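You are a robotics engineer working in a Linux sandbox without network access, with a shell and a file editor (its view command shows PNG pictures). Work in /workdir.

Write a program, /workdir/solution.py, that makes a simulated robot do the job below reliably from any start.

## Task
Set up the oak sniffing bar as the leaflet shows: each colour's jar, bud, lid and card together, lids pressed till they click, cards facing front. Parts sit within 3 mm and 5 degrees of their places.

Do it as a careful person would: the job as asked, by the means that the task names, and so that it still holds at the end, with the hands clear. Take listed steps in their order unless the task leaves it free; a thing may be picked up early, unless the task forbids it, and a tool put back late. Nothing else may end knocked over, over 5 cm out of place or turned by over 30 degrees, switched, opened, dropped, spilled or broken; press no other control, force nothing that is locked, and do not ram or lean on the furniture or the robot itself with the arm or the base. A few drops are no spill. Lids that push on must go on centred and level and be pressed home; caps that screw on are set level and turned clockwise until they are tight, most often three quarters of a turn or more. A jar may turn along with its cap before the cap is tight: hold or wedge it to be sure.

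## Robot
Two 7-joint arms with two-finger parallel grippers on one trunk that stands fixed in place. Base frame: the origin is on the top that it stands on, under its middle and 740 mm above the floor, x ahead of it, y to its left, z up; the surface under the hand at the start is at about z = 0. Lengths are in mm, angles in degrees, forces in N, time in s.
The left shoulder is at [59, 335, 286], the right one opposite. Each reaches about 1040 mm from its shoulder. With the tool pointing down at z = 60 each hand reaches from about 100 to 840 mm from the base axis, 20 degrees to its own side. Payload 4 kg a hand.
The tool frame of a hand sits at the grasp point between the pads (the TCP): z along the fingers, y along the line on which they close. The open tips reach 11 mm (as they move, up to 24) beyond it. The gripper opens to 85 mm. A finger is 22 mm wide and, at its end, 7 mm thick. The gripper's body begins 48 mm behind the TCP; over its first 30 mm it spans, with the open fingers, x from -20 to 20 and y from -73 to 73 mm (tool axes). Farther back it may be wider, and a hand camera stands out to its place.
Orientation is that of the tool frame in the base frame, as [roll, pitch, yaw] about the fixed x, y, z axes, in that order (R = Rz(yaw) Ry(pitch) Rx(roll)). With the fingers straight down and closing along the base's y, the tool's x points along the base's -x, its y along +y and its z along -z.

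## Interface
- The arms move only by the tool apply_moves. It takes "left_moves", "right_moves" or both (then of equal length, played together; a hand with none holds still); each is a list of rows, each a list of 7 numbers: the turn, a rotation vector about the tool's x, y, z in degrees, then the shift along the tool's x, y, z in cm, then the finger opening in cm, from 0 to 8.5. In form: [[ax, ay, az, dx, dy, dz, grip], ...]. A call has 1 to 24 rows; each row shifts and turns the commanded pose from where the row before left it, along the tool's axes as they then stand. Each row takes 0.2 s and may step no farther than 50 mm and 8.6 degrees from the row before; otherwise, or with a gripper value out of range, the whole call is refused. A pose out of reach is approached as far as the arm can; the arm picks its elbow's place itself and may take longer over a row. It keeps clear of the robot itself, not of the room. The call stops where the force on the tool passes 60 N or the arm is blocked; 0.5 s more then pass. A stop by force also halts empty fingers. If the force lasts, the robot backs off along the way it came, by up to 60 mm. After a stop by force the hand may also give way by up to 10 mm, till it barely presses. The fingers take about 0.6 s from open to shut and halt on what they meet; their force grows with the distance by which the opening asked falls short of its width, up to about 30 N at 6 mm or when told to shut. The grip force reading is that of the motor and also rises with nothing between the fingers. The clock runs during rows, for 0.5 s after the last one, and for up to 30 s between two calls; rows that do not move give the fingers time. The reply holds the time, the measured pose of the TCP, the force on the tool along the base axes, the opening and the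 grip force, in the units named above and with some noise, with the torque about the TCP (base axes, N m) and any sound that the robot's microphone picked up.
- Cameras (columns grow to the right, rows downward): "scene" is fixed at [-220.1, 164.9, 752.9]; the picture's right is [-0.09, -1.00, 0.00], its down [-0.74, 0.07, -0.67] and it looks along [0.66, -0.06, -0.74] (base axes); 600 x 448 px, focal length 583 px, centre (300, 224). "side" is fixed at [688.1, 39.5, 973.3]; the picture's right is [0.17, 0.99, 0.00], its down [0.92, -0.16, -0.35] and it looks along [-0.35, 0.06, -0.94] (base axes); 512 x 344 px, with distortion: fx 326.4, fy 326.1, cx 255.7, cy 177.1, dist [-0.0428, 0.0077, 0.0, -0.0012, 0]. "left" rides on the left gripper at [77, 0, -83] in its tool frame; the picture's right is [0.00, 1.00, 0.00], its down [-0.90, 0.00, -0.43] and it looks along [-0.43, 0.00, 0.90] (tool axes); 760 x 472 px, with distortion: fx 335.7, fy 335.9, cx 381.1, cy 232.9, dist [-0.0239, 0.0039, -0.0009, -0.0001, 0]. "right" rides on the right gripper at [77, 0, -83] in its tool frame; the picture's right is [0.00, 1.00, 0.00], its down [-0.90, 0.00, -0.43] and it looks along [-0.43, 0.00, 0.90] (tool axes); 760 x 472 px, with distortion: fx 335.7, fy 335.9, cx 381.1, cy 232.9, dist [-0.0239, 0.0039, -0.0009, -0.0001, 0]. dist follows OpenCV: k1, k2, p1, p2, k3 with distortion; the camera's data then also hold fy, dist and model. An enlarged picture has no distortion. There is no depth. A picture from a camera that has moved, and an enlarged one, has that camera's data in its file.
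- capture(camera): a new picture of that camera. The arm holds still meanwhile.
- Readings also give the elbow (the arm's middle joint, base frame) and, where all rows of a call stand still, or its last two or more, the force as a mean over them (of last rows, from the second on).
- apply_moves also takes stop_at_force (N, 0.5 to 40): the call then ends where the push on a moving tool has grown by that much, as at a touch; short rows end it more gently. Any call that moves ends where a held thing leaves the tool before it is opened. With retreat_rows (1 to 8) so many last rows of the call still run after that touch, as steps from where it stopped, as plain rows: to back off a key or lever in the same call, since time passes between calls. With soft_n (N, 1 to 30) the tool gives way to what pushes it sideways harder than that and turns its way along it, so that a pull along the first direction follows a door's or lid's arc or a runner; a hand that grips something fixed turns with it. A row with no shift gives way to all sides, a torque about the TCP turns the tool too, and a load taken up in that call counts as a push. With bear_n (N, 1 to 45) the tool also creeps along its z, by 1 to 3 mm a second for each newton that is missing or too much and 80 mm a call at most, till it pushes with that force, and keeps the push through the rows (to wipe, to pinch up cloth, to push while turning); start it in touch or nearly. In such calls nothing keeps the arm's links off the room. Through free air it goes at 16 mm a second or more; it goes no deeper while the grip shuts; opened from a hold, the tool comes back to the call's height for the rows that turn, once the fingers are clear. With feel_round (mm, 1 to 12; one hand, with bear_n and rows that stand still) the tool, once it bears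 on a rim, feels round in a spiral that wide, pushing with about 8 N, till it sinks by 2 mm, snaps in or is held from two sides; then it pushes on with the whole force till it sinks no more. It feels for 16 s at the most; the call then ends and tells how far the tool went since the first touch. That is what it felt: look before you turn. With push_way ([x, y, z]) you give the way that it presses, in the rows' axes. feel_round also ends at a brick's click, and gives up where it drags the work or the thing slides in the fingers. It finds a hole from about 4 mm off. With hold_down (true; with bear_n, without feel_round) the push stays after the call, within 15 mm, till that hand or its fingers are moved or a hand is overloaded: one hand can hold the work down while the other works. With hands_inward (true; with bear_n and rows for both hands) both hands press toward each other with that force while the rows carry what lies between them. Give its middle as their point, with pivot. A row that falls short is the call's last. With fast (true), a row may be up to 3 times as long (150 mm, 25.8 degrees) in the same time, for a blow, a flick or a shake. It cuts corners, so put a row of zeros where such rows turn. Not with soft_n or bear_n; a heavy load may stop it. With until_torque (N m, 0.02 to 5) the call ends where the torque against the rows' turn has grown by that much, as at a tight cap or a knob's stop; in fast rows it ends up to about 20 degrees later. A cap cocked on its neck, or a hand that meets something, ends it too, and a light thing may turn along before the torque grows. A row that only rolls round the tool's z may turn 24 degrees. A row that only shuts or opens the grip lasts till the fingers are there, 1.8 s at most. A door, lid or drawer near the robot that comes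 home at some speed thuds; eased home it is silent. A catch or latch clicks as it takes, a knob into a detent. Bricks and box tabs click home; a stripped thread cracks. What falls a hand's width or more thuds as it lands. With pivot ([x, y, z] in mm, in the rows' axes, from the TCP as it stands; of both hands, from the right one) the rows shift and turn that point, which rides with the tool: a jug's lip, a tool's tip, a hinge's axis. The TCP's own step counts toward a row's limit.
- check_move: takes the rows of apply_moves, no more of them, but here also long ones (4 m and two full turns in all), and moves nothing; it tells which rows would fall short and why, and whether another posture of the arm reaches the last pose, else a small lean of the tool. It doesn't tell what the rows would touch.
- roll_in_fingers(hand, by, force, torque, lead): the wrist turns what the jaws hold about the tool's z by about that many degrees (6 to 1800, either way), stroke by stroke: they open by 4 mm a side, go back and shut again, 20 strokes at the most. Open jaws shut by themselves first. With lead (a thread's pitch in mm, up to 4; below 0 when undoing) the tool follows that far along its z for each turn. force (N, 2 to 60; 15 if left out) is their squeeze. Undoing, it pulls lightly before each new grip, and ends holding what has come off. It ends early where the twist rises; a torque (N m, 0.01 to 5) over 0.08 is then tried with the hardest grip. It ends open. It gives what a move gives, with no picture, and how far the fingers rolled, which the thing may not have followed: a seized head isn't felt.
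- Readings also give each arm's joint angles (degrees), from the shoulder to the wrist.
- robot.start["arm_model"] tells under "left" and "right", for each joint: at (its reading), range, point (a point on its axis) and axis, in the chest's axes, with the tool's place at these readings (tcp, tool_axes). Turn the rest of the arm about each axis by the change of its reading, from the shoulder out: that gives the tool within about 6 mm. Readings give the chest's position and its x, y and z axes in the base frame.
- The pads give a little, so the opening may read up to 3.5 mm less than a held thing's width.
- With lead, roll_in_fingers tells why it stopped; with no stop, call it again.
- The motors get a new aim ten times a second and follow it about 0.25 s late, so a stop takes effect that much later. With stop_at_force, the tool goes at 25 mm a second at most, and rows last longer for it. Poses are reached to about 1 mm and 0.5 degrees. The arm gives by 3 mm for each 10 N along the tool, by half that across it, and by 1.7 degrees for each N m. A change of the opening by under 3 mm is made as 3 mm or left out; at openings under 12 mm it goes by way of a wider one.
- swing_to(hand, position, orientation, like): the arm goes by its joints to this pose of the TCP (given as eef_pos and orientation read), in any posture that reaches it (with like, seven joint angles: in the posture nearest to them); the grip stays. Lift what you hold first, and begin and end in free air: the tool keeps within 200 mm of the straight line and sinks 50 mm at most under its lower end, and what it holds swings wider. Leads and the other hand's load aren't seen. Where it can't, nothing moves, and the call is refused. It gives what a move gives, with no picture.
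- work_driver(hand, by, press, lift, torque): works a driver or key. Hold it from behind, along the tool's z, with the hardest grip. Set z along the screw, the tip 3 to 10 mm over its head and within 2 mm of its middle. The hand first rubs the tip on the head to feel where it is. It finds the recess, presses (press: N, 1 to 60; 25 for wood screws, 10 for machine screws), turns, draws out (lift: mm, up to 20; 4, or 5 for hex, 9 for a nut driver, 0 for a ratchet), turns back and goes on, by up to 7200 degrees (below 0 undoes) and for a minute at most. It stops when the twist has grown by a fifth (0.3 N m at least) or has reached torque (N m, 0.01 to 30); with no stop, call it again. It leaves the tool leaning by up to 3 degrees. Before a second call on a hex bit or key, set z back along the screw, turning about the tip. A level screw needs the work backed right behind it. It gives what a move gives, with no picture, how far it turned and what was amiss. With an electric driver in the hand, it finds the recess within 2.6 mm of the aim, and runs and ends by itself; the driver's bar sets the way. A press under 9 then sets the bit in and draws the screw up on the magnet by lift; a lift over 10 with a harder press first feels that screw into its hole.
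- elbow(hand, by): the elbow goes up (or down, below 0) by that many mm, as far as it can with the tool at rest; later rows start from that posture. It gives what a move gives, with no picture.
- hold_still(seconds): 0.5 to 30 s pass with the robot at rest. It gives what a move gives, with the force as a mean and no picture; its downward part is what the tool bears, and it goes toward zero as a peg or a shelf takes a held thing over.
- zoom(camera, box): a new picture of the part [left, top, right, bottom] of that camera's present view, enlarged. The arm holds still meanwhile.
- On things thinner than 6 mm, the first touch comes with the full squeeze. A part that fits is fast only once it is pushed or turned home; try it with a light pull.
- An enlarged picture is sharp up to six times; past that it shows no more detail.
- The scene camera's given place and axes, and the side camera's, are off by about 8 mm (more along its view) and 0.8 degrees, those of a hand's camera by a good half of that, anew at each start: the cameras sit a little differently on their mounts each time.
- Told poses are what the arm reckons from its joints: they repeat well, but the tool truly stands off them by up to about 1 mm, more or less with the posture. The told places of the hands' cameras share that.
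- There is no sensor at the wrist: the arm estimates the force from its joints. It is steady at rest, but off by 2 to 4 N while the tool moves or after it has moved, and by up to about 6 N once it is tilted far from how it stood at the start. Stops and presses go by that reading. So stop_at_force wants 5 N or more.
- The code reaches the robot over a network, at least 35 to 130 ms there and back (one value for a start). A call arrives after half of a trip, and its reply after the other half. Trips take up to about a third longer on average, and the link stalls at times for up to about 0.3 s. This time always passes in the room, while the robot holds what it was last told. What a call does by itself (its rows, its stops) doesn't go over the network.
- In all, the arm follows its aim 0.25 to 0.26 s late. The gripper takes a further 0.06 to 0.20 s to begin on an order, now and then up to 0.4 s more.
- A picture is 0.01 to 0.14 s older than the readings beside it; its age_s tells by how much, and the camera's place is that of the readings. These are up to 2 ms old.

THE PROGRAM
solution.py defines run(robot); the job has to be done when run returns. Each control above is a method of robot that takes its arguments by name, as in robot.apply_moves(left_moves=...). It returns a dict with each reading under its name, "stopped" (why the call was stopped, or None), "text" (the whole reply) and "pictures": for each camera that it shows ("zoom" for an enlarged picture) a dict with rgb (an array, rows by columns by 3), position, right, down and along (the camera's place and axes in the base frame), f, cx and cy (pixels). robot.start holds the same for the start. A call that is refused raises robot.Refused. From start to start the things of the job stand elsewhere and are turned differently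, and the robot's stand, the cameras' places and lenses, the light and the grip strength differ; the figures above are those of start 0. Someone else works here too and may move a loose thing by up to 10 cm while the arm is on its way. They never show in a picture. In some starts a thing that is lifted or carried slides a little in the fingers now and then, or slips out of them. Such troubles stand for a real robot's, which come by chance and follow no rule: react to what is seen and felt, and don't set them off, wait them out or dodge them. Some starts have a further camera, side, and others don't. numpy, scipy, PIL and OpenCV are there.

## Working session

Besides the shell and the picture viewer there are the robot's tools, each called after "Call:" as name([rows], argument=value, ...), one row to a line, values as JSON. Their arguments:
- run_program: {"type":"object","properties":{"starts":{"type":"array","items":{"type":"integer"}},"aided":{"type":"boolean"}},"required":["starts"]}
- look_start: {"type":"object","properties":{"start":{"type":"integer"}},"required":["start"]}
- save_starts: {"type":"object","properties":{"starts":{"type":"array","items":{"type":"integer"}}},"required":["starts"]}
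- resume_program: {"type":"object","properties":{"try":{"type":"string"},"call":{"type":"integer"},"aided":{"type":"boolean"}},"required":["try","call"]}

Start 0 reads:
clock: 0.0
left_eef_pos: [432.6, 156.4, 283.1]
left_orientation: [180.0, 0.0, -180.0]
left_ft_force: [0.0, 0.0, 0.0]
left_moment: [0.0, 0.0, 0.0]
left_finger_gap: 85.1
left_finger_force: 0.0
left_joint angles: [-12.4, 23.7, -53.8, 91.6, 19.6, 74.7, 135.8]
left_elbow: [218.9, 373.1, 673.1]
right_eef_pos: [415.7, -196.2, 325.2]
right_orientation: [-180.0, 0.0, -180.0]
right_ft_force: [0.0, 0.0, 0.0]
right_moment: [0.0, 0.0, 0.0]
right_finger_gap: 85.1
right_finger_force: 0.0
right_joint angles: [-12.2, 13.8, -41.4, 91.0, 9.2, 78.7, 149.7]
right_elbow: [153.0, -356.9, 695.2]
chest position: [0.0, -0.0, 285.8]
chest axes: [[1.0, -0.0002, 0.0], [0.0002, 1.0, 0.0], [0.0, 0.0, 1.0]]
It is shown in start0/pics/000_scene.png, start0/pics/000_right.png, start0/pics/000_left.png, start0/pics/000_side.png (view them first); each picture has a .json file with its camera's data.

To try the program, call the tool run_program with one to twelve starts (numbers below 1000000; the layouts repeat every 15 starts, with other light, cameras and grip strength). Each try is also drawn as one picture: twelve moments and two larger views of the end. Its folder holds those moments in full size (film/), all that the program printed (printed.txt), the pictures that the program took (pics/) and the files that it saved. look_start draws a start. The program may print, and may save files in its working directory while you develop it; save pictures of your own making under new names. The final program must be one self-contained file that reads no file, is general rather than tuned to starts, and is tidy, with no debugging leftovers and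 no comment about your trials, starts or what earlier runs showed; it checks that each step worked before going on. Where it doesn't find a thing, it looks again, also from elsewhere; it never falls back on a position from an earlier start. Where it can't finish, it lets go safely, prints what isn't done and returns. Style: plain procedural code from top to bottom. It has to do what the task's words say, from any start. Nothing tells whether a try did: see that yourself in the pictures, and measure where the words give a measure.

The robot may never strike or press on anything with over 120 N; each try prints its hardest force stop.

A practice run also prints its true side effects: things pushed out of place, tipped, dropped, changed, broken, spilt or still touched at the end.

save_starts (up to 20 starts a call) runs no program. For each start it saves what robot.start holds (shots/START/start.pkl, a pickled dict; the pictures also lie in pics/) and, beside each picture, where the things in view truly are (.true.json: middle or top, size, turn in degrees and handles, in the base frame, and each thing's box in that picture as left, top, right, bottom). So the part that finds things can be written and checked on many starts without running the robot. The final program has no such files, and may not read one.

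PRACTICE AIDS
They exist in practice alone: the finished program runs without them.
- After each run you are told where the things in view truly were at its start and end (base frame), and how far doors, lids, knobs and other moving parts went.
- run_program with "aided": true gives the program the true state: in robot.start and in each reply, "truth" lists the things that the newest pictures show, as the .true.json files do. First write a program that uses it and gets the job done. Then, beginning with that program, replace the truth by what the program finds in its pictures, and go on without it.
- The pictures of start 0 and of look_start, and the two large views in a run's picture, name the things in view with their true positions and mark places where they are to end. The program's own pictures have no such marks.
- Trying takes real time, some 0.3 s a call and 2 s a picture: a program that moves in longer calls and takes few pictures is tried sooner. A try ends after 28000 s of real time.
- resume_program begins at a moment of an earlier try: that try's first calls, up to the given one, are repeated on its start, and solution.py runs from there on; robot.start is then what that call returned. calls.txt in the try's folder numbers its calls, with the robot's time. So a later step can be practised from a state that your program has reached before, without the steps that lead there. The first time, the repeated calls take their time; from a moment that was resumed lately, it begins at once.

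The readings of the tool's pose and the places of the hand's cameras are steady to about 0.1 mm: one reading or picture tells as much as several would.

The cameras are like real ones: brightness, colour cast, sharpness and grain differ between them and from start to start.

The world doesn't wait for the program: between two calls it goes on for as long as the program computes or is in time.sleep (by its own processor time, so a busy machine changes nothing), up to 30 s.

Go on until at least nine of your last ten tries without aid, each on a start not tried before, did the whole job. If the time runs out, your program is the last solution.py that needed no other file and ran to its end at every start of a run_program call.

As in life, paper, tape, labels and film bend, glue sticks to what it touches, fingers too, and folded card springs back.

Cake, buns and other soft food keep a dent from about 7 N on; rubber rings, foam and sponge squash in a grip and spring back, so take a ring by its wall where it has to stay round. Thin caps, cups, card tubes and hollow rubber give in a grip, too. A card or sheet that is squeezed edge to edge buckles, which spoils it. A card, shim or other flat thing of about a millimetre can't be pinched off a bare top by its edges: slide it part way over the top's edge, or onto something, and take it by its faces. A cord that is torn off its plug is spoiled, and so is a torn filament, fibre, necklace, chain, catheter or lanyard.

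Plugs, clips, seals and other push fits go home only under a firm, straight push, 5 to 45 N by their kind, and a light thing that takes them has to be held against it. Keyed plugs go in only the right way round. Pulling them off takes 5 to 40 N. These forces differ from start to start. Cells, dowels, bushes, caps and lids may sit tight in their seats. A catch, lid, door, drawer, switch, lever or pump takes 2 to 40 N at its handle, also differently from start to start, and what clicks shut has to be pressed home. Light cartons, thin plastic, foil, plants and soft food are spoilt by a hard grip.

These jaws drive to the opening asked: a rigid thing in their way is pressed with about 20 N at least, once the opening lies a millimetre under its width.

```bash
cd /workdir; ls -laR . | head -50; cat start0/pics/*.json; nproc; free -g; python3 -V
```

```text
.:
total 16
drwxr-xr-x  4 agent agent 4096 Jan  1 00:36 .
drwxr-xr-x 22 root  root  4096 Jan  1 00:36 ..
drwxr-xr-x  2 agent agent 4096 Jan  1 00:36 pics
drwxr-xr-x  3 agent agent 4096 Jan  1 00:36 start0

./pics:
total 8
drwxr-xr-x 2 agent agent 4096 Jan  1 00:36 .
drwxr-xr-x 4 agent agent 4096 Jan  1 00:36 ..

./start0:
total 12
drwxr-xr-x 3 agent agent 4096 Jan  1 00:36 .
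drwxr-xr-x 4 agent agent 4096 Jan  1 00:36 ..
drwxr-xr-x 2 agent agent 4096 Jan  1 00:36 pics

./start0/pics:
total 1588
drwxr-xr-x 2 agent agent   4096 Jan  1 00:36 .
drwxr-xr-x 3 agent agent   4096 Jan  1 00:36 ..
-rw-r--r-- 1 agent agent    273 Jan  1  1970 000_left.json
-rw-r--r-- 1 agent agent 470493 Jan  1  1970 000_left.png
-rw-r--r-- 1 agent agent    273 Jan  1  1970 000_right.json
-rw-r--r-- 1 agent agent 443261 Jan  1  1970 000_right.png
-rw-r--r-- 1 agent agent    197 Jan  1  1970 000_scene.json
-rw-r--r-- 1 agent agent 429077 Jan  1  1970 000_scene.png
-rw-r--r-- 1 agent agent    269 Jan  1  1970 000_side.json
-rw-r--r-- 1 agent agent 251109 Jan  1  1970 000_side.png
{"position": [356.8, 156.5, 366.1], "right": [-0.0011, 1.0, -0.0004], "down": [0.9026, 0.0011, 0.4304], "along": [0.4304, 0.0001, -0.9026], "f": 335.7, "cx": 381.1, "cy": 232.9, "fy": 335.9, "dist": [-0.0239, 0.0039, -0.0009, -0.0001, 0], "model": "radial", "age_s": 0.043}{"position": [339.1, -195.6, 409.0], "right": [-0.0006, 1.0, 0.0005], "down": [0.9027, 0.0002, 0.4303], "along": [0.4303, 0.0007, -0.9027], "f": 335.7, "cx": 381.1, "cy": 232.9, "fy": 335.9, "dist": [-0.0239, 0.0039, -0.0009, -0.0001, 0], "model": "radial", "age_s": 0.041}{"position": [-220.1, 164.9, 752.9], "right": [-0.0877, -0.9961, 0.0], "down": [-0.7418, 0.0653, -0.6675], "along": [0.6649, -0.0585, -0.7446], "f": 583.0, "cx": 300.0, "cy": 224.0, "age_s": 0.087}{"position": [688.1, 39.5, 973.3], "right": [0.1721, 0.9851, 0.0], "down": [0.9227, -0.1612, -0.3503], "along": [-0.3451, 0.0603, -0.9366], "f": 326.4, "cx": 255.7, "cy": 177.1, "fy": 326.1, "dist": [-0.0428, 0.0077, 0.0, -0.0012, 0], "model": "radial", "age_s": 0.062}2
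               total        used        free      shared  buff/cache   available
Mem:               3           0           3           0           0           3
Swap:              0           0           0
Python 3.13.15
```

View /workdir/start0/pics/000_scene.png

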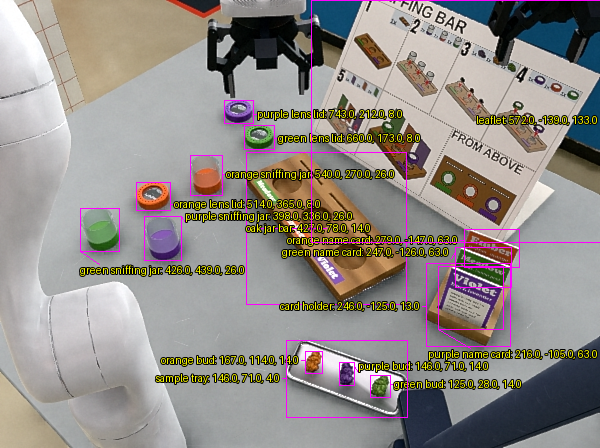

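View /workdir/start0/pics/000_right.png

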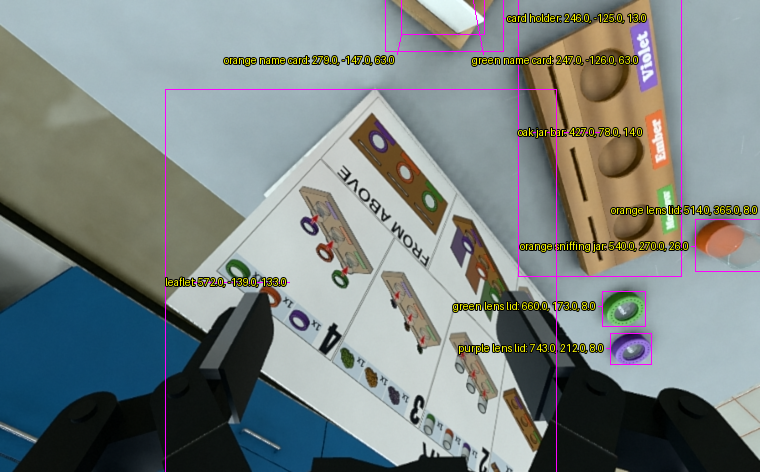

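View /workdir/start0/pics/000_left.png

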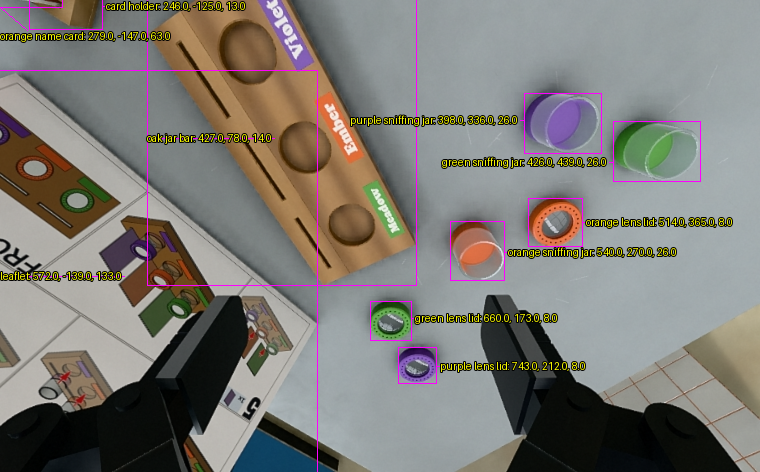

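View /workdir/start0/pics/000_side.png

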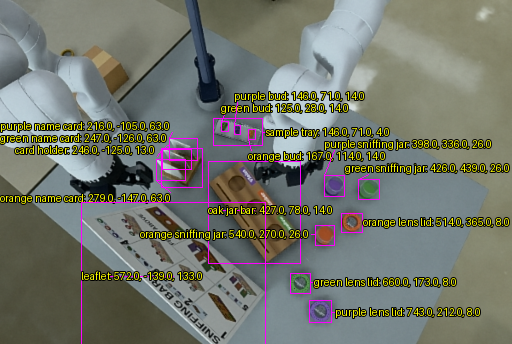

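Call:
save_starts(starts=[0,1,2,3,4,5,6,7,8,9,10,11,12,13,14])

```text
shots/0: start.pkl, pics/000_scene.true.json, pics/000_right.true.json, pics/000_left.true.json, pics/000_side.true.json
shots/1: start.pkl, pics/000_scene.true.json, pics/000_right.true.json, pics/000_left.true.json, pics/000_side.true.json
shots/2: start.pkl, pics/000_scene.true.json, pics/000_right.true.json, pics/000_left.true.json, pics/000_side.true.json
shots/3: start.pkl, pics/000_scene.true.json, pics/000_right.true.json, pics/000_left.true.json, pics/000_side.true.json
shots/4: start.pkl, pics/000_scene.true.json, pics/000_right.true.json, pics/000_left.true.json, pics/000_side.true.json
shots/5: start.pkl, pics/000_scene.true.json, pics/000_right.true.json, pics/000_left.true.json, pics/000_side.true.json
shots/6: start.pkl, pics/000_scene.true.json, pics/000_right.true.json, pics/000_left.true.json, pics/000_side.true.json
shots/7: start.pkl, pics/000_scene.true.json, pics/000_right.true.json, pics/000_left.true.json, pics/000_side.true.json
shots/8: start.pkl, pics/000_scene.true.json, pics/000_right.true.json, pics/000_left.true.json, pics/000_side.true.json
shots/9: start.pkl, pics/000_scene.true.json, pics/000_right.true.json, pics/000_left.true.json, pics/000_side.true.json
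shots/10: start.pkl, pics/000_scene.true.json, pics/000_right.true.json, pics/000_left.true.json, pics/000_side.true.json
shots/11: start.pkl, pics/000_scene.true.json, pics/000_right.true.json, pics/000_left.true.json, pics/000_side.true.json
shots/12: start.pkl, pics/000_scene.true.json, pics/000_right.true.json, pics/000_left.true.json, pics/000_side.true.json
shots/13: start.pkl, pics/000_scene.true.json, pics/000_right.true.json, pics/000_left.true.json, pics/000_side.true.json
shots/14: start.pkl, pics/000_scene.true.json, pics/000_right.true.json, pics/000_left.true.json, pics/000_side.true.json
```

```bash
cd /workdir; ls -R shots/0 shots/1; cat shots/0/pics/000_scene.true.json; python3 -c "
import pickle
s=pickle.load(open('shots/0/start.pkl','rb'))
for k,v in s.items():
    if k=='pictures':
        for c,p in v.items():
            print(c,{a:(b if a!='rgb' else b.shape) for a,b in p.items()})
    else: print(k,repr(v))
"; pip list 2>/dev/null
```

```text
shots/0:
pics
start.pkl

shots/0/pics:
000_left.json
000_left.png
000_left.true.json
000_right.json
000_right.png
000_right.true.json
000_scene.json
000_scene.png
000_scene.true.json
000_side.json
000_side.png
000_side.true.json

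shots/1:
pics
start.pkl

shots/1/pics:
000_left.json
000_left.png
000_left.true.json
000_right.json
000_right.png
000_right.true.json
000_scene.json
000_scene.png
000_scene.true.json
000_side.json
000_side.png
000_side.true.json
{"time_s": 0.0, "things": [{"name": "oak jar bar", "centre": [427.0, 78.0, 14.0], "size": [300.0, 124.0, 27.0], "yaw": -153.0, "tilt": 0, "foot_top_z": [0.0, 27.0], "box": [246, 152, 406, 304]}, {"name": "green sniffing jar", "centre": [426.0, 439.0, 26.0], "size": [50.0, 50.0, 52.0], "yaw": -171.0, "tilt": 0, "foot_top_z": [0.0, 52.0], "box": [80, 208, 119, 251]}, {"name": "green bud", "centre": [125.0, 28.0, 14.0], "size": [34.0, 22.0, 19.0], "yaw": -36.0, "tilt": 0, "foot_top_z": [4.0, 23.0], "box": [370, 375, 390, 397]}, {"name": "green name card", "centre": [247.0, -126.0, 63.0], "size": [70.0, 3.0, 115.0], "yaw": -124.0, "tilt": 1, "foot_top_z": [5.0, 120.0], "box": [455, 247, 511, 287]}, {"name": "orange sniffing jar", "centre": [540.0, 270.0, 26.0], "size": [50.0, 50.0, 52.0], "yaw": -126.0, "tilt": 0, "foot_top_z": [0.0, 52.0], "box": [190, 155, 222, 195]}, {"name": "orange bud", "centre": [167.0, 114.0, 14.0], "size": [34.0, 22.0, 19.0], "yaw": -22.0, "tilt": 0, "foot_top_z": [4.0, 23.0], "box": [305, 351, 322, 373]}, {"name": "orange name card", "centre": [279.0, -147.0, 63.0], "size": [70.0, 3.0, 115.0], "yaw": -124.0, "tilt": 1, "foot_top_z": [5.0, 120.0], "box": [464, 229, 519, 267]}, {"name": "purple sniffing jar", "centre": [398.0, 336.0, 26.0], "size": [50.0, 50.0, 52.0], "yaw": -161.0, "tilt": 0, "foot_top_z": [0.0, 52.0], "box": [144, 216, 181, 260]}, {"name": "purple bud", "centre": [146.0, 71.0, 14.0], "size": [34.0, 22.0, 19.0], "yaw": -8.0, "tilt": 0, "foot_top_z": [4.0, 23.0], "box": [339, 362, 354, 385]}, {"name": "purple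 name card", "centre": [216.0, -105.0, 63.0], "size": [70.0, 3.0, 115.0], "yaw": -124.0, "tilt": 1, "foot_top_z": [5.0, 120.0], "box": [438, 266, 503, 329]}, {"name": "green lens lid", "centre": [660.0, 173.0, 8.0], "size": [56.0, 56.0, 16.0], "yaw": -133.0, "tilt": 0, "foot_top_z": [0.0, 16.0], "box": [244, 125, 274, 149]}, {"name": "orange lens lid", "centre": [514.0, 365.0, 8.0], "size": [56.0, 56.0, 16.0], "yaw": -129.0, "tilt": 0, "foot_top_z": [0.0, 16.0], "box": [136, 182, 170, 210]}, {"name": "purple lens lid", "centre": [743.0, 212.0, 8.0], "size": [56.0, 56.0, 16.0], "yaw": -165.0, "tilt": 0, "foot_top_z": [0.0, 16.0], "box": [224, 100, 253, 123]}, {"name": "leaflet", "centre": [572.0, -139.0, 133.0], "size": [420.0, 193.0, 265.0], "yaw": -139.0, "tilt": 0, "foot_top_z": [0.0, 265.0], "box": [311, 0, 600, 242]}, {"name": "card holder", "centre": [246.0, -125.0, 13.0], "size": [92.0, 100.0, 26.0], "yaw": -124.0, "tilt": 0, "foot_top_z": [0.0, 26.0], "box": [426, 263, 510, 346]}, {"name": "sample tray", "centre": [146.0, 71.0, 4.0], "size": [160.0, 64.0, 8.0], "yaw": -116.0, "tilt": 0, "foot_top_z": [0.0, 8.0], "box": [286, 340, 407, 417]}]}stopped None
text 'clock: 0.0\nleft_eef_pos: [432.6, 156.4, 283.1]\nleft_orientation: [180.0, 0.0, -180.0]\nleft_ft_force: [0.0, 0.0, 0.0]\nleft_moment: [0.0, 0.0, 0.0]\nleft_finger_gap: 85.1\nleft_finger_force: 0.0\nleft_joint angles: [-12.4, 23.7, -53.8, 91.6, 19.6, 74.7, 135.8]\nleft_elbow: [218.9, 373.1, 673.1]\nright_eef_pos: [415.7, -196.2, 325.2]\nright_orientation: [-180.0, 0.0, -180.0]\nright_ft_force: [0.0, 0.0, 0.0]\nright_moment: [0.0, 0.0, 0.0]\nright_finger_gap: 85.1\nright_finger_force: 0.0\nright_joint angles: [-12.2, 13.8, -41.4, 91.0, 9.2, 78.7, 149.7]\nright_elbow: [153.0, -356.9, 695.2]\nchest position: [0.0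, -0.0, 285.8]\nchest axes: [[1.0, -0.0002, 0.0], [0.0002, 1.0, 0.0], [0.0, 0.0, 1.0]]'
clock 0.0
left_eef_pos [432.6, 156.4, 283.1]
left_orientation [180.0, 0.0, -180.0]
left_ft_force [0.0, 0.0, 0.0]
left_moment [0.0, 0.0, 0.0]
left_finger_gap 85.1
left_finger_force 0.0
left_joint angles [-12.4, 23.7, -53.8, 91.6, 19.6, 74.7, 135.8]
left_elbow [218.9, 373.1, 673.1]
right_eef_pos [415.7, -196.2, 325.2]
right_orientation [-180.0, 0.0, -180.0]
right_ft_force [0.0, 0.0, 0.0]
right_moment [0.0, 0.0, 0.0]
right_finger_gap 85.1
right_finger_force 0.0
right_joint angles [-12.2, 13.8, -41.4, 91.0, 9.2, 78.7, 149.7]
right_elbow [153.0, -356.9, 695.2]
chest position [0.0, -0.0, 285.8]
chest axes [[1.0, -0.0002, 0.0], [0.0002, 1.0, 0.0], [0.0, 0.0, 1.0]]
scene {'position': array([-220.1,  164.9,  752.9]), 'right': array([-0.0877, -0.9961,  0.    ]), 'down': array([-0.7418,  0.0653, -0.6675]), 'along': array([ 0.6649, -0.0585, -0.7446]), 'f': 583.0, 'cx': 300.0, 'cy': 224.0, 'age_s': 0.087, 'rgb': (448, 600, 3)}
right {'position': array([ 339.1, -195.6,  409. ]), 'right': array([-6.e-04,  1.e+00,  5.e-04]), 'down': array([9.027e-01, 2.000e-04, 4.303e-01]), 'along': array([ 4.303e-01,  7.000e-04, -9.027e-01]), 'f': 335.7, 'cx': 381.1, 'cy': 232.9, 'fy': 335.9, 'dist': array([-0.0239,  0.0039, -0.0009, -0.0001,  0.    ]), 'model': 'radial', 'age_s': 0.041, 'rgb': (472, 760, 3)}
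left {'position': array([356.8, 156.5, 366.1]), 'right': array([-1.1e-03,  1.0e+00, -4.0e-04]), 'down': array([0.9026, 0.0011, 0.4304]), 'along': array([ 4.304e-01,  1.000e-04, -9.026e-01]), 'f': 335.7, 'cx': 381.1, 'cy': 232.9, 'fy': 335.9, 'dist': array([-0.0239,  0.0039, -0.0009, -0.0001,  0.    ]), 'model': 'radial', 'age_s': 0.043, 'rgb': (472, 760, 3)}
side {'position': array([688.1,  39.5, 973.3]), 'right': array([0.1721, 0.9851, 0.    ]), 'down': array([ 0.9227, -0.1612, -0.3503]), 'along': array([-0.3451,  0.0603, -0.9366]), 'f': 326.4, 'cx': 255.7, 'cy': 177.1, 'fy': 326.1, 'dist': array([-0.0428,  0.0077,  0.    , -0.0012,  0.    ]), 'model': 'radial', 'age_s': 0.062, 'rgb': (344, 512, 3)}
arm_model {'left': {'at': [-12.42, 23.72, -53.75, 91.56, 19.64, 74.73, 135.77], 'range': [[-175.0, 175.0], [-126.0, 126.0], [-175.0, 175.0], [2.0, 145.0], [-175.0, 175.0], [-117.0, 117.0], [-175.0, 175.0]], 'point': [[60.0, 330.0, -128.3], [58.8, 335.2, 0.0], [140.1, 359.7, 192.6], [219.0, 373.2, 387.3], [359.3, 228.2, 334.6], [432.4, 156.7, 306.8], [432.3, 156.5, 139.4]], 'axis': [[0.0, 0.0, -1.0], [-0.2151, 0.9766, 0.0], [0.3929, 0.0865, 0.9155], [0.5939, 0.7363, -0.3244], [0.6912, -0.6732, -0.2626], [0.6977, 0.7164, -0.0001], [0.0005, -0.0007, -1.0]], 'slides': [False, False, False, False, False, False, False], 'tcp': [432.4, 156.4, -2.7], 'tool_axes': [[-1.0, 0.0002, -0.0005], [0.0002, 1.0, -0.0007], [0.0005, -0.0007, -1.0]]}, 'right': {'at': [-12.16, 13.79, -41.4, 91.03, 9.24, 78.67, 149.75], 'range': [[-175.0, 175.0], [-126.0, 126.0], [-175.0, 175.0], [2.0, 145.0], [-175.0, 175.0], [-117.0, 117.0], [-175.0, 175.0]], 'point': [[60.0, -330.0, -128.3], [58.9, -335.3, 0.0], [106.5, -352.1, 204.4], [152.6, -357.1, 409.7], [326.2, -248.6, 369.8], [415.8, -196.2, 349.0], [415.7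, -196.0, 181.5]], 'axis': [[0.0, 0.0, 1.0], [0.2107, 0.9775, 0.0], [-0.233, 0.0502, -0.9712], [-0.4697, 0.8686, 0.1576], [-0.8472, -0.4937, 0.1963], [-0.5035, 0.864, 0.0002], [0.0, -0.0002, 1.0]], 'slides': [False, False, False, False, False, False, False], 'tcp': [415.7, -196.0, 39.5], 'tool_axes': [[-1.0, 0.0004, 0.0], [0.0004, 1.0, 0.0002], [0.0, 0.0002, -1.0]]}}
```

```bash
cd /workdir; mkdir -p dev; cat > dev/mont.py <<'E'
import sys,numpy as np
from PIL import Image, ImageDraw
def mont(files,out,cols=3,scale=1.0,labels=None):
    ims=[Image.open(f).convert('RGB') if isinstance(f,str) else Image.fromarray(f) for f in files]
    w=int(max(i.width for i in ims)*scale);h=int(max(i.height for i in ims)*scale)
    rows=(len(ims)+cols-1)//cols
    M=Image.new('RGB',(w*cols,h*rows))
    for k,i in enumerate(ims):
        i=i.resize((int(i.width*scale),int(i.height*scale)),Image.LANCZOS)
        d=ImageDraw.Draw(i); d.text((3,3),str(labels[k] if labels else (files[k][-30:] if isinstance(files[k],str) else k)),fill=(255,255,0))
        M.paste(i,((k%cols)*w,(k//cols)*h))
    M.save(out)
if __name__=='__main__':
    mont(sys.argv[4:],sys.argv[1],int(sys.argv[2]),float(sys.argv[3]))
E
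python3 dev/mont.py dev/m1.png 3 1 shots/{0,1,2,3,4,5,6,7,8}/pics/000_scene.png; python3 dev/mont.py dev/m2.png 3 1 shots/{9,10,11,12,13,14}/pics/000_scene.png
python3 - <<'E'
import json,pickle,glob
for s in range(15):
    st=pickle.load(open(f'/workdir/shots/{s}/start.pkl','rb'))
    T={}
    for f in glob.glob(f'/workdir/shots/{s}/pics/*.true.json'):
        for t in json.load(open(f))['things']: T[t['name']]=t
    print('==',s,list(st['pictures']),st['left_eef_pos'],st['right_eef_pos'],st['chest position'],st['pictures']['scene']['position'],st['pictures']['scene']['f'],st['pictures']['left']['f'],st['pictures']['left']['rgb'].shape)
    for n in sorted(T, key=lambda n:n.split()[-1]): print('   ',n,T[n]['centre'],T[n]['size'],T[n]['yaw'],T[n]['tilt'])
E
```

```text
== 0 ['scene', 'right', 'left', 'side'] [432.6, 156.4, 283.1] [415.7, -196.2, 325.2] [0.0, -0.0, 285.8] [-220.1  164.9  752.9] 583.0 335.7 (472, 760, 3)
    oak jar bar [427.0, 78.0, 14.0] [300.0, 124.0, 27.0] -153.0 0
    green bud [125.0, 28.0, 14.0] [34.0, 22.0, 19.0] -36.0 0
    orange bud [167.0, 114.0, 14.0] [34.0, 22.0, 19.0] -22.0 0
    purple bud [146.0, 71.0, 14.0] [34.0, 22.0, 19.0] -8.0 0
    green name card [247.0, -126.0, 63.0] [70.0, 3.0, 115.0] -124.0 1
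    orange name card [279.0, -147.0, 63.0] [70.0, 3.0, 115.0] -124.0 1
    purple name card [216.0, -105.0, 63.0] [70.0, 3.0, 115.0] -124.0 1
    card holder [246.0, -125.0, 13.0] [92.0, 100.0, 26.0] -124.0 0
    green sniffing jar [426.0, 439.0, 26.0] [50.0, 50.0, 52.0] -171.0 0
    orange sniffing jar [540.0, 270.0, 26.0] [50.0, 50.0, 52.0] -126.0 0
    purple sniffing jar [398.0, 336.0, 26.0] [50.0, 50.0, 52.0] -161.0 0
    leaflet [572.0, -139.0, 133.0] [420.0, 193.0, 265.0] -139.0 0
    green lens lid [660.0, 173.0, 8.0] [56.0, 56.0, 16.0] -133.0 0
    orange lens lid [514.0, 365.0, 8.0] [56.0, 56.0, 16.0] -129.0 0
    purple lens lid [743.0, 212.0, 8.0] [56.0, 56.0, 16.0] -165.0 0
    sample tray [146.0, 71.0, 4.0] [160.0, 64.0, 8.0] -116.0 0
== 1 ['scene', 'right', 'left', 'side'] [452.6, 80.6, 345.3] [473.1, -267.8, 339.8] [0.0, 0.3, 286.0] [-178.4  143.3  889.5] 443.9 335.7 (472, 760, 3)
    oak jar bar [340.0, -18.0, 14.0] [300.0, 124.0, 27.0] -20.0 0
    green bud [416.0, -390.0, 14.0] [34.0, 22.0, 19.0] 56.0 0
    orange bud [328.0, -351.0, 14.0] [34.0, 22.0, 19.0] 70.0 0
    purple bud [372.0, -371.0, 14.0] [34.0, 22.0, 19.0] 84.0 0
    green name card [544.0, -236.0, 63.0] [70.0, 3.0, 115.0] -75.0 1
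    orange name card [580.0, -227.0, 63.0] [70.0, 3.0, 115.0] -75.0 1
    purple name card [507.0, -246.0, 63.0] [70.0, 3.0, 115.0] -75.0 1
    card holder [542.0, -237.0, 13.0] [92.0, 100.0, 26.0] -75.0 0
    green sniffing jar [48.0, 102.0, 26.0] [50.0, 50.0, 52.0] -55.0 0
    orange sniffing jar [146.0, 86.0, 26.0] [50.0, 50.0, 52.0] -26.0 0
    purple sniffing jar [130.0, -114.0, 26.0] [50.0, 50.0, 52.0] -61.0 0
    leaflet [510.0, 179.0, 133.0] [420.0, 193.0, 265.0] -50.0 0
    green lens lid [205.0, 165.0, 8.0] [56.0, 56.0, 16.0] -62.0 0
    orange lens lid [112.0, 182.0, 8.0] [56.0, 56.0, 16.0] -45.0 0
    purple lens lid [184.0, 311.0, 8.0] [56.0, 56.0, 16.0] -40.0 0
    sample tray [372.0, -371.0, 4.0] [160.0, 64.0, 8.0] -24.0 0
== 2 ['scene', 'right', 'left', 'side'] [452.1, 83.3, 308.0] [446.4, -309.6, 315.4] [0.0, -0.1, 285.8] [ 930.6 -352.1  754.6] 608.3 335.7 (472, 760, 3)
    oak jar bar [354.0, -40.0, 14.0] [300.0, 124.0, 27.0] -24.0 0
    green bud [490.0, -410.0, 14.0] [34.0, 22.0, 19.0] -3.0 0
    orange bud [477.0, -315.0, 14.0] [34.0, 22.0, 19.0] 11.0 0
    purple bud [483.0, -362.0, 14.0] [34.0, 22.0, 19.0] 25.0 0
    green name card [572.0, -171.0, 63.0] [70.0, 3.0, 115.0] -51.0 1
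    orange name card [601.0, -147.0, 63.0] [70.0, 3.0, 115.0] -51.0 1
    purple name card [542.0, -195.0, 63.0] [70.0, 3.0, 115.0] -51.0 1
    card holder [571.0, -172.0, 13.0] [92.0, 100.0, 26.0] -51.0 0
    green sniffing jar [17.0, 147.0, 26.0] [50.0, 50.0, 52.0] -73.0 0
    orange sniffing jar [135.0, 88.0, 26.0] [50.0, 50.0, 52.0] -44.0 0
    purple sniffing jar [86.0, -65.0, 26.0] [50.0, 50.0, 52.0] -77.0 0
    leaflet [554.0, 116.0, 133.0] [420.0, 193.0, 265.0] -44.0 0
    green lens lid [215.0, 190.0, 8.0] [56.0, 56.0, 16.0] -72.0 0
    orange lens lid [93.0, 190.0, 8.0] [56.0, 56.0, 16.0] -38.0 0
    purple lens lid [294.0, 261.0, 8.0] [56.0, 56.0, 16.0] -67.0 0
    sample tray [483.0, -362.0, 4.0] [160.0, 64.0, 8.0] -83.0 0
== 3 ['scene', 'right', 'left', 'side'] [438.1, 139.4, 269.0] [481.6, -251.2, 303.2] [-0.0, -0.1, 285.9] [-302.3  203.8  810.9] 454.8 335.7 (472, 760, 3)
    oak jar bar [302.0, -53.0, 14.0] [300.0, 124.0, 27.0] -64.0 0
    green bud [336.0, -415.0, 14.0] [34.0, 22.0, 19.0] 14.0 0
    orange bud [297.0, -327.0, 14.0] [34.0, 22.0, 19.0] 28.0 0
    purple bud [316.0, -371.0, 14.0] [34.0, 22.0, 19.0] 42.0 0
    green name card [528.0, -175.0, 63.0] [70.0, 3.0, 115.0] -9.0 1
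    orange name card [534.0, -138.0, 63.0] [70.0, 3.0, 115.0] -9.0 1
    purple name card [522.0, -213.0, 63.0] [70.0, 3.0, 115.0] -9.0 1
    card holder [528.0, -177.0, 13.0] [92.0, 100.0, 26.0] -9.0 0
    green sniffing jar [-6.0, 116.0, 26.0] [50.0, 50.0, 52.0] -29.0 0
    orange sniffing jar [136.0, 130.0, 26.0] [50.0, 50.0, 52.0] -39.0 0
    purple sniffing jar [93.0, -53.0, 26.0] [50.0, 50.0, 52.0] -45.0 0
    leaflet [509.0, 195.0, 133.0] [420.0, 193.0, 265.0] -49.0 0
    green lens lid [297.0, 169.0, 8.0] [56.0, 56.0, 16.0] -51.0 0
    orange lens lid [53.0, 188.0, 8.0] [56.0, 56.0, 16.0] -53.0 0
    purple lens lid [150.0, 260.0, 8.0] [56.0, 56.0, 16.0] -56.0 0
    sample tray [316.0, -371.0, 4.0] [160.0, 64.0, 8.0] -66.0 0
== 4 ['scene', 'right', 'left', 'side'] [375.8, 15.7, 268.0] [438.8, -320.7, 339.8] [-0.1, -0.2, 285.7] [-797.   375.9 1285.7] 615.4 335.7 (472, 760, 3)
    oak jar bar [343.0, -86.0, 14.0] [300.0, 124.0, 27.0] -39.0 0
    green bud [453.0, -451.0, 14.0] [34.0, 22.0, 19.0] 39.0 0
    orange bud [381.0, -388.0, 14.0] [34.0, 22.0, 19.0] 53.0 0
    purple bud [417.0, -420.0, 14.0] [34.0, 22.0, 19.0] 67.0 0
    green name card [514.0, -233.0, 63.0] [70.0, 3.0, 115.0] -52.0 1
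    orange name card [544.0, -210.0, 63.0] [70.0, 3.0, 115.0] -52.0 1
    purple name card [484.0, -256.0, 63.0] [70.0, 3.0, 115.0] -52.0 1
    card holder [513.0, -234.0, 13.0] [92.0, 100.0, 26.0] -52.0 0
    green sniffing jar [40.0, 129.0, 26.0] [50.0, 50.0, 52.0] -5.0 0
    orange sniffing jar [195.0, 110.0, 26.0] [50.0, 50.0, 52.0] -53.0 0
    purple sniffing jar [109.0, 2.0, 26.0] [50.0, 50.0, 52.0] -68.0 0
    leaflet [602.0, 49.0, 133.0] [420.0, 193.0, 265.0] -53.0 0
    green lens lid [299.0, 180.0, 8.0] [56.0, 56.0, 16.0] -68.0 0
    orange lens lid [129.0, 158.0, 8.0] [56.0, 56.0, 16.0] -45.0 0
    purple lens lid [181.0, 226.0, 8.0] [56.0, 56.0, 16.0] -70.0 0
    sample tray [417.0, -420.0, 4.0] [160.0, 64.0, 8.0] -41.0 0
== 5 ['scene', 'right', 'left', 'side'] [367.7, 77.2, 351.5] [428.1, -334.8, 319.6] [-0.0, -0.0, 285.8] [-467.6  187.3 1070.5] 615.4 335.7 (472, 760, 3)
    oak jar bar [322.0, -47.0, 14.0] [300.0, 124.0, 27.0] -56.0 0
    green bud [326.0, -326.0, 14.0] [34.0, 22.0, 19.0] 74.0 0
    orange bud [231.0, -316.0, 14.0] [34.0, 22.0, 19.0] 88.0 0
    purple bud [279.0, -321.0, 14.0] [34.0, 22.0, 19.0] 102.0 0
    green name card [527.0, -223.0, 63.0] [70.0, 3.0, 115.0] -58.0 1
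    orange name card [560.0, -203.0, 63.0] [70.0, 3.0, 115.0] -58.0 1
    purple name card [495.0, -244.0, 63.0] [70.0, 3.0, 115.0] -58.0 1
    card holder [526.0, -224.0, 13.0] [92.0, 100.0, 26.0] -58.0 0
    green sniffing jar [20.0, 129.0, 26.0] [50.0, 50.0, 52.0] -65.0 0
    orange sniffing jar [172.0, 96.0, 26.0] [50.0, 50.0, 52.0] -53.0 0
    purple sniffing jar [72.0, -127.0, 26.0] [50.0, 50.0, 52.0] -48.0 0
    leaflet [606.0, 100.0, 133.0] [420.0, 193.0, 265.0] -47.0 0
    green lens lid [258.0, 179.0, 8.0] [56.0, 56.0, 16.0] -44.0 0
    orange lens lid [86.0, 202.0, 8.0] [56.0, 56.0, 16.0] -66.0 0
    purple lens lid [178.0, 244.0, 8.0] [56.0, 56.0, 16.0] -28.0 0
    sample tray [279.0, -321.0, 4.0] [160.0, 64.0, 8.0] -6.0 0
== 6 ['scene', 'right', 'left', 'side'] [457.0, 51.1, 272.4] [472.9, -356.9, 316.6] [0.0, 0.1, 285.8] [1513.4  243.7 1253.1] 615.4 335.7 (472, 760, 3)
    oak jar bar [342.0, -66.0, 14.0] [300.0, 124.0, 27.0] -50.0 0
    green bud [423.0, -354.0, 14.0] [34.0, 22.0, 19.0] 38.0 0
    orange bud [352.0, -290.0, 14.0] [34.0, 22.0, 19.0] 52.0 0
    purple bud [387.0, -322.0, 14.0] [34.0, 22.0, 19.0] 66.0 0
    green name card [567.0, -270.0, 63.0] [70.0, 3.0, 115.0] -58.0 1
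    orange name card [599.0, -249.0, 63.0] [70.0, 3.0, 115.0] -58.0 1
    purple name card [535.0, -290.0, 63.0] [70.0, 3.0, 115.0] -58.0 1
    card holder [566.0, -270.0, 13.0] [92.0, 100.0, 26.0] -58.0 0
    green sniffing jar [16.0, 133.0, 26.0] [50.0, 50.0, 52.0] -60.0 0
    orange sniffing jar [141.0, 97.0, 26.0] [50.0, 50.0, 52.0] -78.0 0
    purple sniffing jar [77.0, -125.0, 26.0] [50.0, 50.0, 52.0] -6.0 0
    leaflet [550.0, 85.0, 133.0] [420.0, 193.0, 265.0] -36.0 0
    green lens lid [303.0, 240.0, 8.0] [56.0, 56.0, 16.0] -63.0 0
    orange lens lid [213.0, 181.0, 8.0] [56.0, 56.0, 16.0] -69.0 0
    purple lens lid [182.0, 319.0, 8.0] [56.0, 56.0, 16.0] -29.0 0
    sample tray [387.0, -322.0, 4.0] [160.0, 64.0, 8.0] -42.0 0
== 7 ['scene', 'right', 'left', 'side'] [442.5, 124.9, 304.9] [427.6, -169.2, 349.6] [0.0, 0.1, 285.7] [ 750.1 -546.1  718.6] 615.4 335.7 (472, 760, 3)
    oak jar bar [442.0, 55.0, 14.0] [300.0, 124.0, 27.0] -76.0 0
    green bud [259.0, -323.0, 14.0] [34.0, 22.0, 19.0] -6.0 0
    orange bud [252.0, -228.0, 14.0] [34.0, 22.0, 19.0] 8.0 0
    purple bud [255.0, -275.0, 14.0] [34.0, 22.0, 19.0] 22.0 0
    green name card [500.0, -216.0, 63.0] [70.0, 3.0, 115.0] -76.0 1
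    orange name card [537.0, -207.0, 63.0] [70.0, 3.0, 115.0] -76.0 1
    purple name card [463.0, -225.0, 63.0] [70.0, 3.0, 115.0] -76.0 1
    card holder [499.0, -216.0, 13.0] [92.0, 100.0, 26.0] -76.0 0
    green sniffing jar [206.0, 356.0, 26.0] [50.0, 50.0, 52.0] -114.0 0
    orange sniffing jar [403.0, 293.0, 26.0] [50.0, 50.0, 52.0] -96.0 0
    purple sniffing jar [292.0, 244.0, 26.0] [50.0, 50.0, 52.0] -84.0 0
    leaflet [695.0, 92.0, 133.0] [420.0, 193.0, 265.0] -87.0 0
    green lens lid [491.0, 287.0, 8.0] [56.0, 56.0, 16.0] -85.0 0
    orange lens lid [348.0, 370.0, 8.0] [56.0, 56.0, 16.0] -76.0 0
    purple lens lid [552.0, 377.0, 8.0] [56.0, 56.0, 16.0] -113.0 0
    sample tray [255.0, -276.0, 4.0] [160.0, 64.0, 8.0] -86.0 0
== 8 ['scene', 'right', 'left', 'side'] [538.2, 76.4, 313.0] [457.4, -407.1, 331.4] [0.0, -0.1, 285.7] [-160.4  240.5  853.8] 404.7 335.7 (472, 760, 3)
    oak jar bar [292.0, -77.0, 14.0] [300.0, 124.0, 27.0] -37.0 0
    green bud [388.0, -388.0, 14.0] [34.0, 22.0, 19.0] 32.0 0
    orange bud [324.0, -317.0, 14.0] [34.0, 22.0, 19.0] 46.0 0
    purple bud [356.0, -353.0, 14.0] [34.0, 22.0, 19.0] 60.0 0
    green name card [525.0, -196.0, 63.0] [70.0, 3.0, 115.0] -51.0 1
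    orange name card [554.0, -172.0, 63.0] [70.0, 3.0, 115.0] -51.0 1
    purple name card [495.0, -219.0, 63.0] [70.0, 3.0, 115.0] -51.0 1
    card holder [524.0, -196.0, 13.0] [92.0, 100.0, 26.0] -51.0 0
    green sniffing jar [2.0, 148.0, 26.0] [50.0, 50.0, 52.0] -65.0 0
    orange sniffing jar [144.0, 124.0, 26.0] [50.0, 50.0, 52.0] -32.0 0
    purple sniffing jar [37.0, -88.0, 26.0] [50.0, 50.0, 52.0] -38.0 0
    leaflet [520.0, 172.0, 133.0] [420.0, 193.0, 265.0] -51.0 0
    green lens lid [234.0, 192.0, 8.0] [56.0, 56.0, 16.0] -53.0 0
    orange lens lid [64.0, 91.0, 8.0] [56.0, 56.0, 16.0] -52.0 0
    purple lens lid [75.0, 203.0, 8.0] [56.0, 56.0, 16.0] -27.0 0
    sample tray [356.0, -353.0, 4.0] [160.0, 64.0, 8.0] -48.0 0
== 9 ['scene', 'right', 'left', 'side'] [435.5, 148.4, 330.7] [525.8, -278.3, 246.5] [-0.0, -0.1, 285.7] [-196.2  154.4  866. ] 450.2 335.7 (472, 760, 3)
    oak jar bar [360.0, -47.0, 14.0] [300.0, 124.0, 27.0] -48.0 0
    green bud [476.0, -345.0, 14.0] [34.0, 22.0, 19.0] 47.0 0
    orange bud [395.0, -293.0, 14.0] [34.0, 22.0, 19.0] 61.0 0
    purple bud [436.0, -319.0, 14.0] [34.0, 22.0, 19.0] 75.0 0
    green name card [560.0, -210.0, 63.0] [70.0, 3.0, 115.0] -51.0 1
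    orange name card [589.0, -186.0, 63.0] [70.0, 3.0, 115.0] -51.0 1
    purple name card [530.0, -234.0, 63.0] [70.0, 3.0, 115.0] -51.0 1
    card holder [559.0, -211.0, 13.0] [92.0, 100.0, 26.0] -51.0 0
    green sniffing jar [54.0, 110.0, 26.0] [50.0, 50.0, 52.0] -51.0 0
    orange sniffing jar [179.0, 91.0, 26.0] [50.0, 50.0, 52.0] -41.0 0
    purple sniffing jar [134.0, -54.0, 26.0] [50.0, 50.0, 52.0] -52.0 0
    leaflet [550.0, 138.0, 133.0] [420.0, 193.0, 265.0] -49.0 0
    green lens lid [247.0, 203.0, 8.0] [56.0, 56.0, 16.0] -49.0 0
    orange lens lid [123.0, 156.0, 8.0] [56.0, 56.0, 16.0] -65.0 0
    purple lens lid [191.0, 319.0, 8.0] [56.0, 56.0, 16.0] -23.0 0
    sample tray [435.0, -319.0, 4.0] [160.0, 64.0, 8.0] -33.0 0
== 10 ['scene', 'right', 'left', 'side'] [537.8, 80.7, 324.3] [428.5, -334.6, 305.6] [-0.1, 0.0, 285.7] [ 935.  -407.1  677.1] 545.5 335.7 (472, 760, 3)
    oak jar bar [359.0, -45.0, 14.0] [300.0, 124.0, 27.0] -31.0 0
    green bud [320.0, -353.0, 14.0] [34.0, 22.0, 19.0] 28.0 0
    orange bud [260.0, -278.0, 14.0] [34.0, 22.0, 19.0] 42.0 0
    purple bud [290.0, -316.0, 14.0] [34.0, 22.0, 19.0] 56.0 0
    green name card [573.0, -264.0, 63.0] [70.0, 3.0, 115.0] -50.0 1
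    orange name card [602.0, -239.0, 63.0] [70.0, 3.0, 115.0] -50.0 1
    purple name card [544.0, -288.0, 63.0] [70.0, 3.0, 115.0] -50.0 1
    card holder [572.0, -264.0, 13.0] [92.0, 100.0, 26.0] -50.0 0
    green sniffing jar [-19.0, 131.0, 26.0] [50.0, 50.0, 52.0] -64.0 0
    orange sniffing jar [157.0, 79.0, 26.0] [50.0, 50.0, 52.0] -41.0 0
    purple sniffing jar [121.0, -120.0, 26.0] [50.0, 50.0, 52.0] -25.0 0
    leaflet [555.0, 82.0, 133.0] [420.0, 193.0, 265.0] -45.0 0
    green lens lid [225.0, 128.0, 8.0] [56.0, 56.0, 16.0] -56.0 0
    orange lens lid [69.0, 187.0, 8.0] [56.0, 56.0, 16.0] -73.0 0
    purple lens lid [311.0, 246.0, 8.0] [56.0, 56.0, 16.0] -66.0 0
    sample tray [290.0, -316.0, 4.0] [160.0, 64.0, 8.0] -52.0 0
== 11 ['scene', 'right', 'left', 'side'] [444.9, 114.6, 311.3] [453.5, -298.7, 326.1] [0.1, 0.1, 285.7] [-526.6   41.  1018.6] 615.4 335.7 (472, 760, 3)
    oak jar bar [350.0, -74.0, 14.0] [300.0, 124.0, 27.0] -51.0 0
    green bud [479.0, -392.0, 14.0] [34.0, 22.0, 19.0] 8.0 0
    orange bud [449.0, -300.0, 14.0] [34.0, 22.0, 19.0] 22.0 0
    purple bud [464.0, -346.0, 14.0] [34.0, 22.0, 19.0] 36.0 0
    green name card [539.0, -210.0, 63.0] [70.0, 3.0, 115.0] -46.0 1
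    orange name card [566.0, -183.0, 63.0] [70.0, 3.0, 115.0] -46.0 1
    purple name card [511.0, -237.0, 63.0] [70.0, 3.0, 115.0] -46.0 1
    card holder [538.0, -211.0, 13.0] [92.0, 100.0, 26.0] -46.0 0
    green sniffing jar [78.0, 55.0, 26.0] [50.0, 50.0, 52.0] -20.0 0
    orange sniffing jar [199.0, 56.0, 26.0] [50.0, 50.0, 52.0] -47.0 0
    purple sniffing jar [107.0, -86.0, 26.0] [50.0, 50.0, 52.0] -36.0 0
    leaflet [576.0, 22.0, 133.0] [420.0, 193.0, 265.0] -38.0 0
    green lens lid [295.0, 169.0, 8.0] [56.0, 56.0, 16.0] -64.0 0
    orange lens lid [126.0, 166.0, 8.0] [56.0, 56.0, 16.0] -46.0 0
    purple lens lid [201.0, 246.0, 8.0] [56.0, 56.0, 16.0] -23.0 0
    sample tray [463.0, -346.0, 4.0] [160.0, 64.0, 8.0] -72.0 0
== 12 ['scene', 'right', 'left', 'side'] [542.9, 3.0, 314.8] [480.7, -395.0, 300.2] [0.1, -0.1, 285.9] [-132.2  209.4  828. ] 402.6 335.7 (472, 760, 3)
    oak jar bar [361.0, -114.0, 14.0] [300.0, 124.0, 27.0] -36.0 0
    green bud [543.0, -400.0, 14.0] [34.0, 22.0, 19.0] 29.0 0
    orange bud [483.0, -325.0, 14.0] [34.0, 22.0, 19.0] 43.0 0
    purple bud [513.0, -362.0, 14.0] [34.0, 22.0, 19.0] 57.0 0
    green name card [594.0, -282.0, 63.0] [70.0, 3.0, 115.0] -48.0 1
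    orange name card [623.0, -257.0, 63.0] [70.0, 3.0, 115.0] -48.0 1
    purple name card [566.0, -307.0, 63.0] [70.0, 3.0, 115.0] -48.0 1
    card holder [594.0, -283.0, 13.0] [92.0, 100.0, 26.0] -48.0 0
    green sniffing jar [79.0, -85.0, 26.0] [50.0, 50.0, 52.0] -8.0 0
    orange sniffing jar [185.0, 56.0, 26.0] [50.0, 50.0, 52.0] -37.0 0
    purple sniffing jar [154.0, -33.0, 26.0] [50.0, 50.0, 52.0] -39.0 0
    leaflet [588.0, 43.0, 133.0] [420.0, 193.0, 265.0] -55.0 0
    green lens lid [265.0, 129.0, 8.0] [56.0, 56.0, 16.0] -40.0 0
    orange lens lid [66.0, 112.0, 8.0] [56.0, 56.0, 16.0] -43.0 0
    purple lens lid [134.0, 160.0, 8.0] [56.0, 56.0, 16.0] -63.0 0
    sample tray [513.0, -363.0, 4.0] [160.0, 64.0, 8.0] -51.0 0
== 13 ['scene', 'right', 'left', 'side'] [438.8, 137.9, 297.7] [521.6, -342.2, 267.8] [-0.0, 0.1, 285.8] [-421.2  172.9  672.9] 463.5 335.7 (472, 760, 3)
    oak jar bar [296.0, -48.0, 14.0] [300.0, 124.0, 27.0] -46.0 0
    green bud [370.0, -366.0, 14.0] [34.0, 22.0, 19.0] 49.0 0
    orange bud [288.0, -317.0, 14.0] [34.0, 22.0, 19.0] 63.0 0
    purple bud [329.0, -341.0, 14.0] [34.0, 22.0, 19.0] 77.0 0
    green name card [643.0, -150.0, 63.0] [70.0, 3.0, 115.0] -77.0 1
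    orange name card [680.0, -141.0, 63.0] [70.0, 3.0, 115.0] -77.0 1
    purple name card [606.0, -158.0, 63.0] [70.0, 3.0, 115.0] -77.0 1
    card holder [642.0, -150.0, 13.0] [92.0, 100.0, 26.0] -77.0 0
    green sniffing jar [-10.0, 119.0, 26.0] [50.0, 50.0, 52.0] -48.0 0
    orange sniffing jar [154.0, 133.0, 26.0] [50.0, 50.0, 52.0] -36.0 0
    purple sniffing jar [120.0, -36.0, 26.0] [50.0, 50.0, 52.0] -35.0 0
    leaflet [462.0, 225.0, 133.0] [420.0, 193.0, 265.0] -47.0 0
    green lens lid [261.0, 213.0, 8.0] [56.0, 56.0, 16.0] -49.0 0
    orange lens lid [73.0, 225.0, 8.0] [56.0, 56.0, 16.0] -50.0 0
    purple lens lid [173.0, 267.0, 8.0] [56.0, 56.0, 16.0] -31.0 0
    sample tray [329.0, -341.0, 4.0] [160.0, 64.0, 8.0] -31.0 0
== 14 ['scene', 'right', 'left', 'side'] [537.4, 85.2, 274.9] [459.5, -359.9, 283.2] [-0.1, 0.1, 285.7] [  510.3 -1127.2   770.5] 615.4 335.7 (472, 760, 3)
    oak jar bar [371.0, -55.0, 14.0] [300.0, 124.0, 27.0] -30.0 0
    green bud [440.0, -396.0, 14.0] [34.0, 22.0, 19.0] 36.0 0
    orange bud [372.0, -329.0, 14.0] [34.0, 22.0, 19.0] 50.0 0
    purple bud [406.0, -363.0, 14.0] [34.0, 22.0, 19.0] 64.0 0
    green name card [592.0, -254.0, 63.0] [70.0, 3.0, 115.0] -31.0 1
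    orange name card [611.0, -222.0, 63.0] [70.0, 3.0, 115.0] -31.0 1
    purple name card [572.0, -287.0, 63.0] [70.0, 3.0, 115.0] -31.0 1
    card holder [591.0, -255.0, 13.0] [92.0, 100.0, 26.0] -31.0 0
    green sniffing jar [71.0, -68.0, 26.0] [50.0, 50.0, 52.0] -7.0 0
    orange sniffing jar [188.0, 78.0, 26.0] [50.0, 50.0, 52.0] -66.0 0
    purple sniffing jar [126.0, -13.0, 26.0] [50.0, 50.0, 52.0] -45.0 0
    leaflet [567.0, 105.0, 133.0] [420.0, 193.0, 265.0] -40.0 0
    green lens lid [273.0, 157.0, 8.0] [56.0, 56.0, 16.0] -43.0 0
    orange lens lid [60.0, 125.0, 8.0] [56.0, 56.0, 16.0] -74.0 0
    purple lens lid [155.0, 179.0, 8.0] [56.0, 56.0, 16.0] -69.0 0
    sample tray [406.0, -363.0, 4.0] [160.0, 64.0, 8.0] -44.0 0
```

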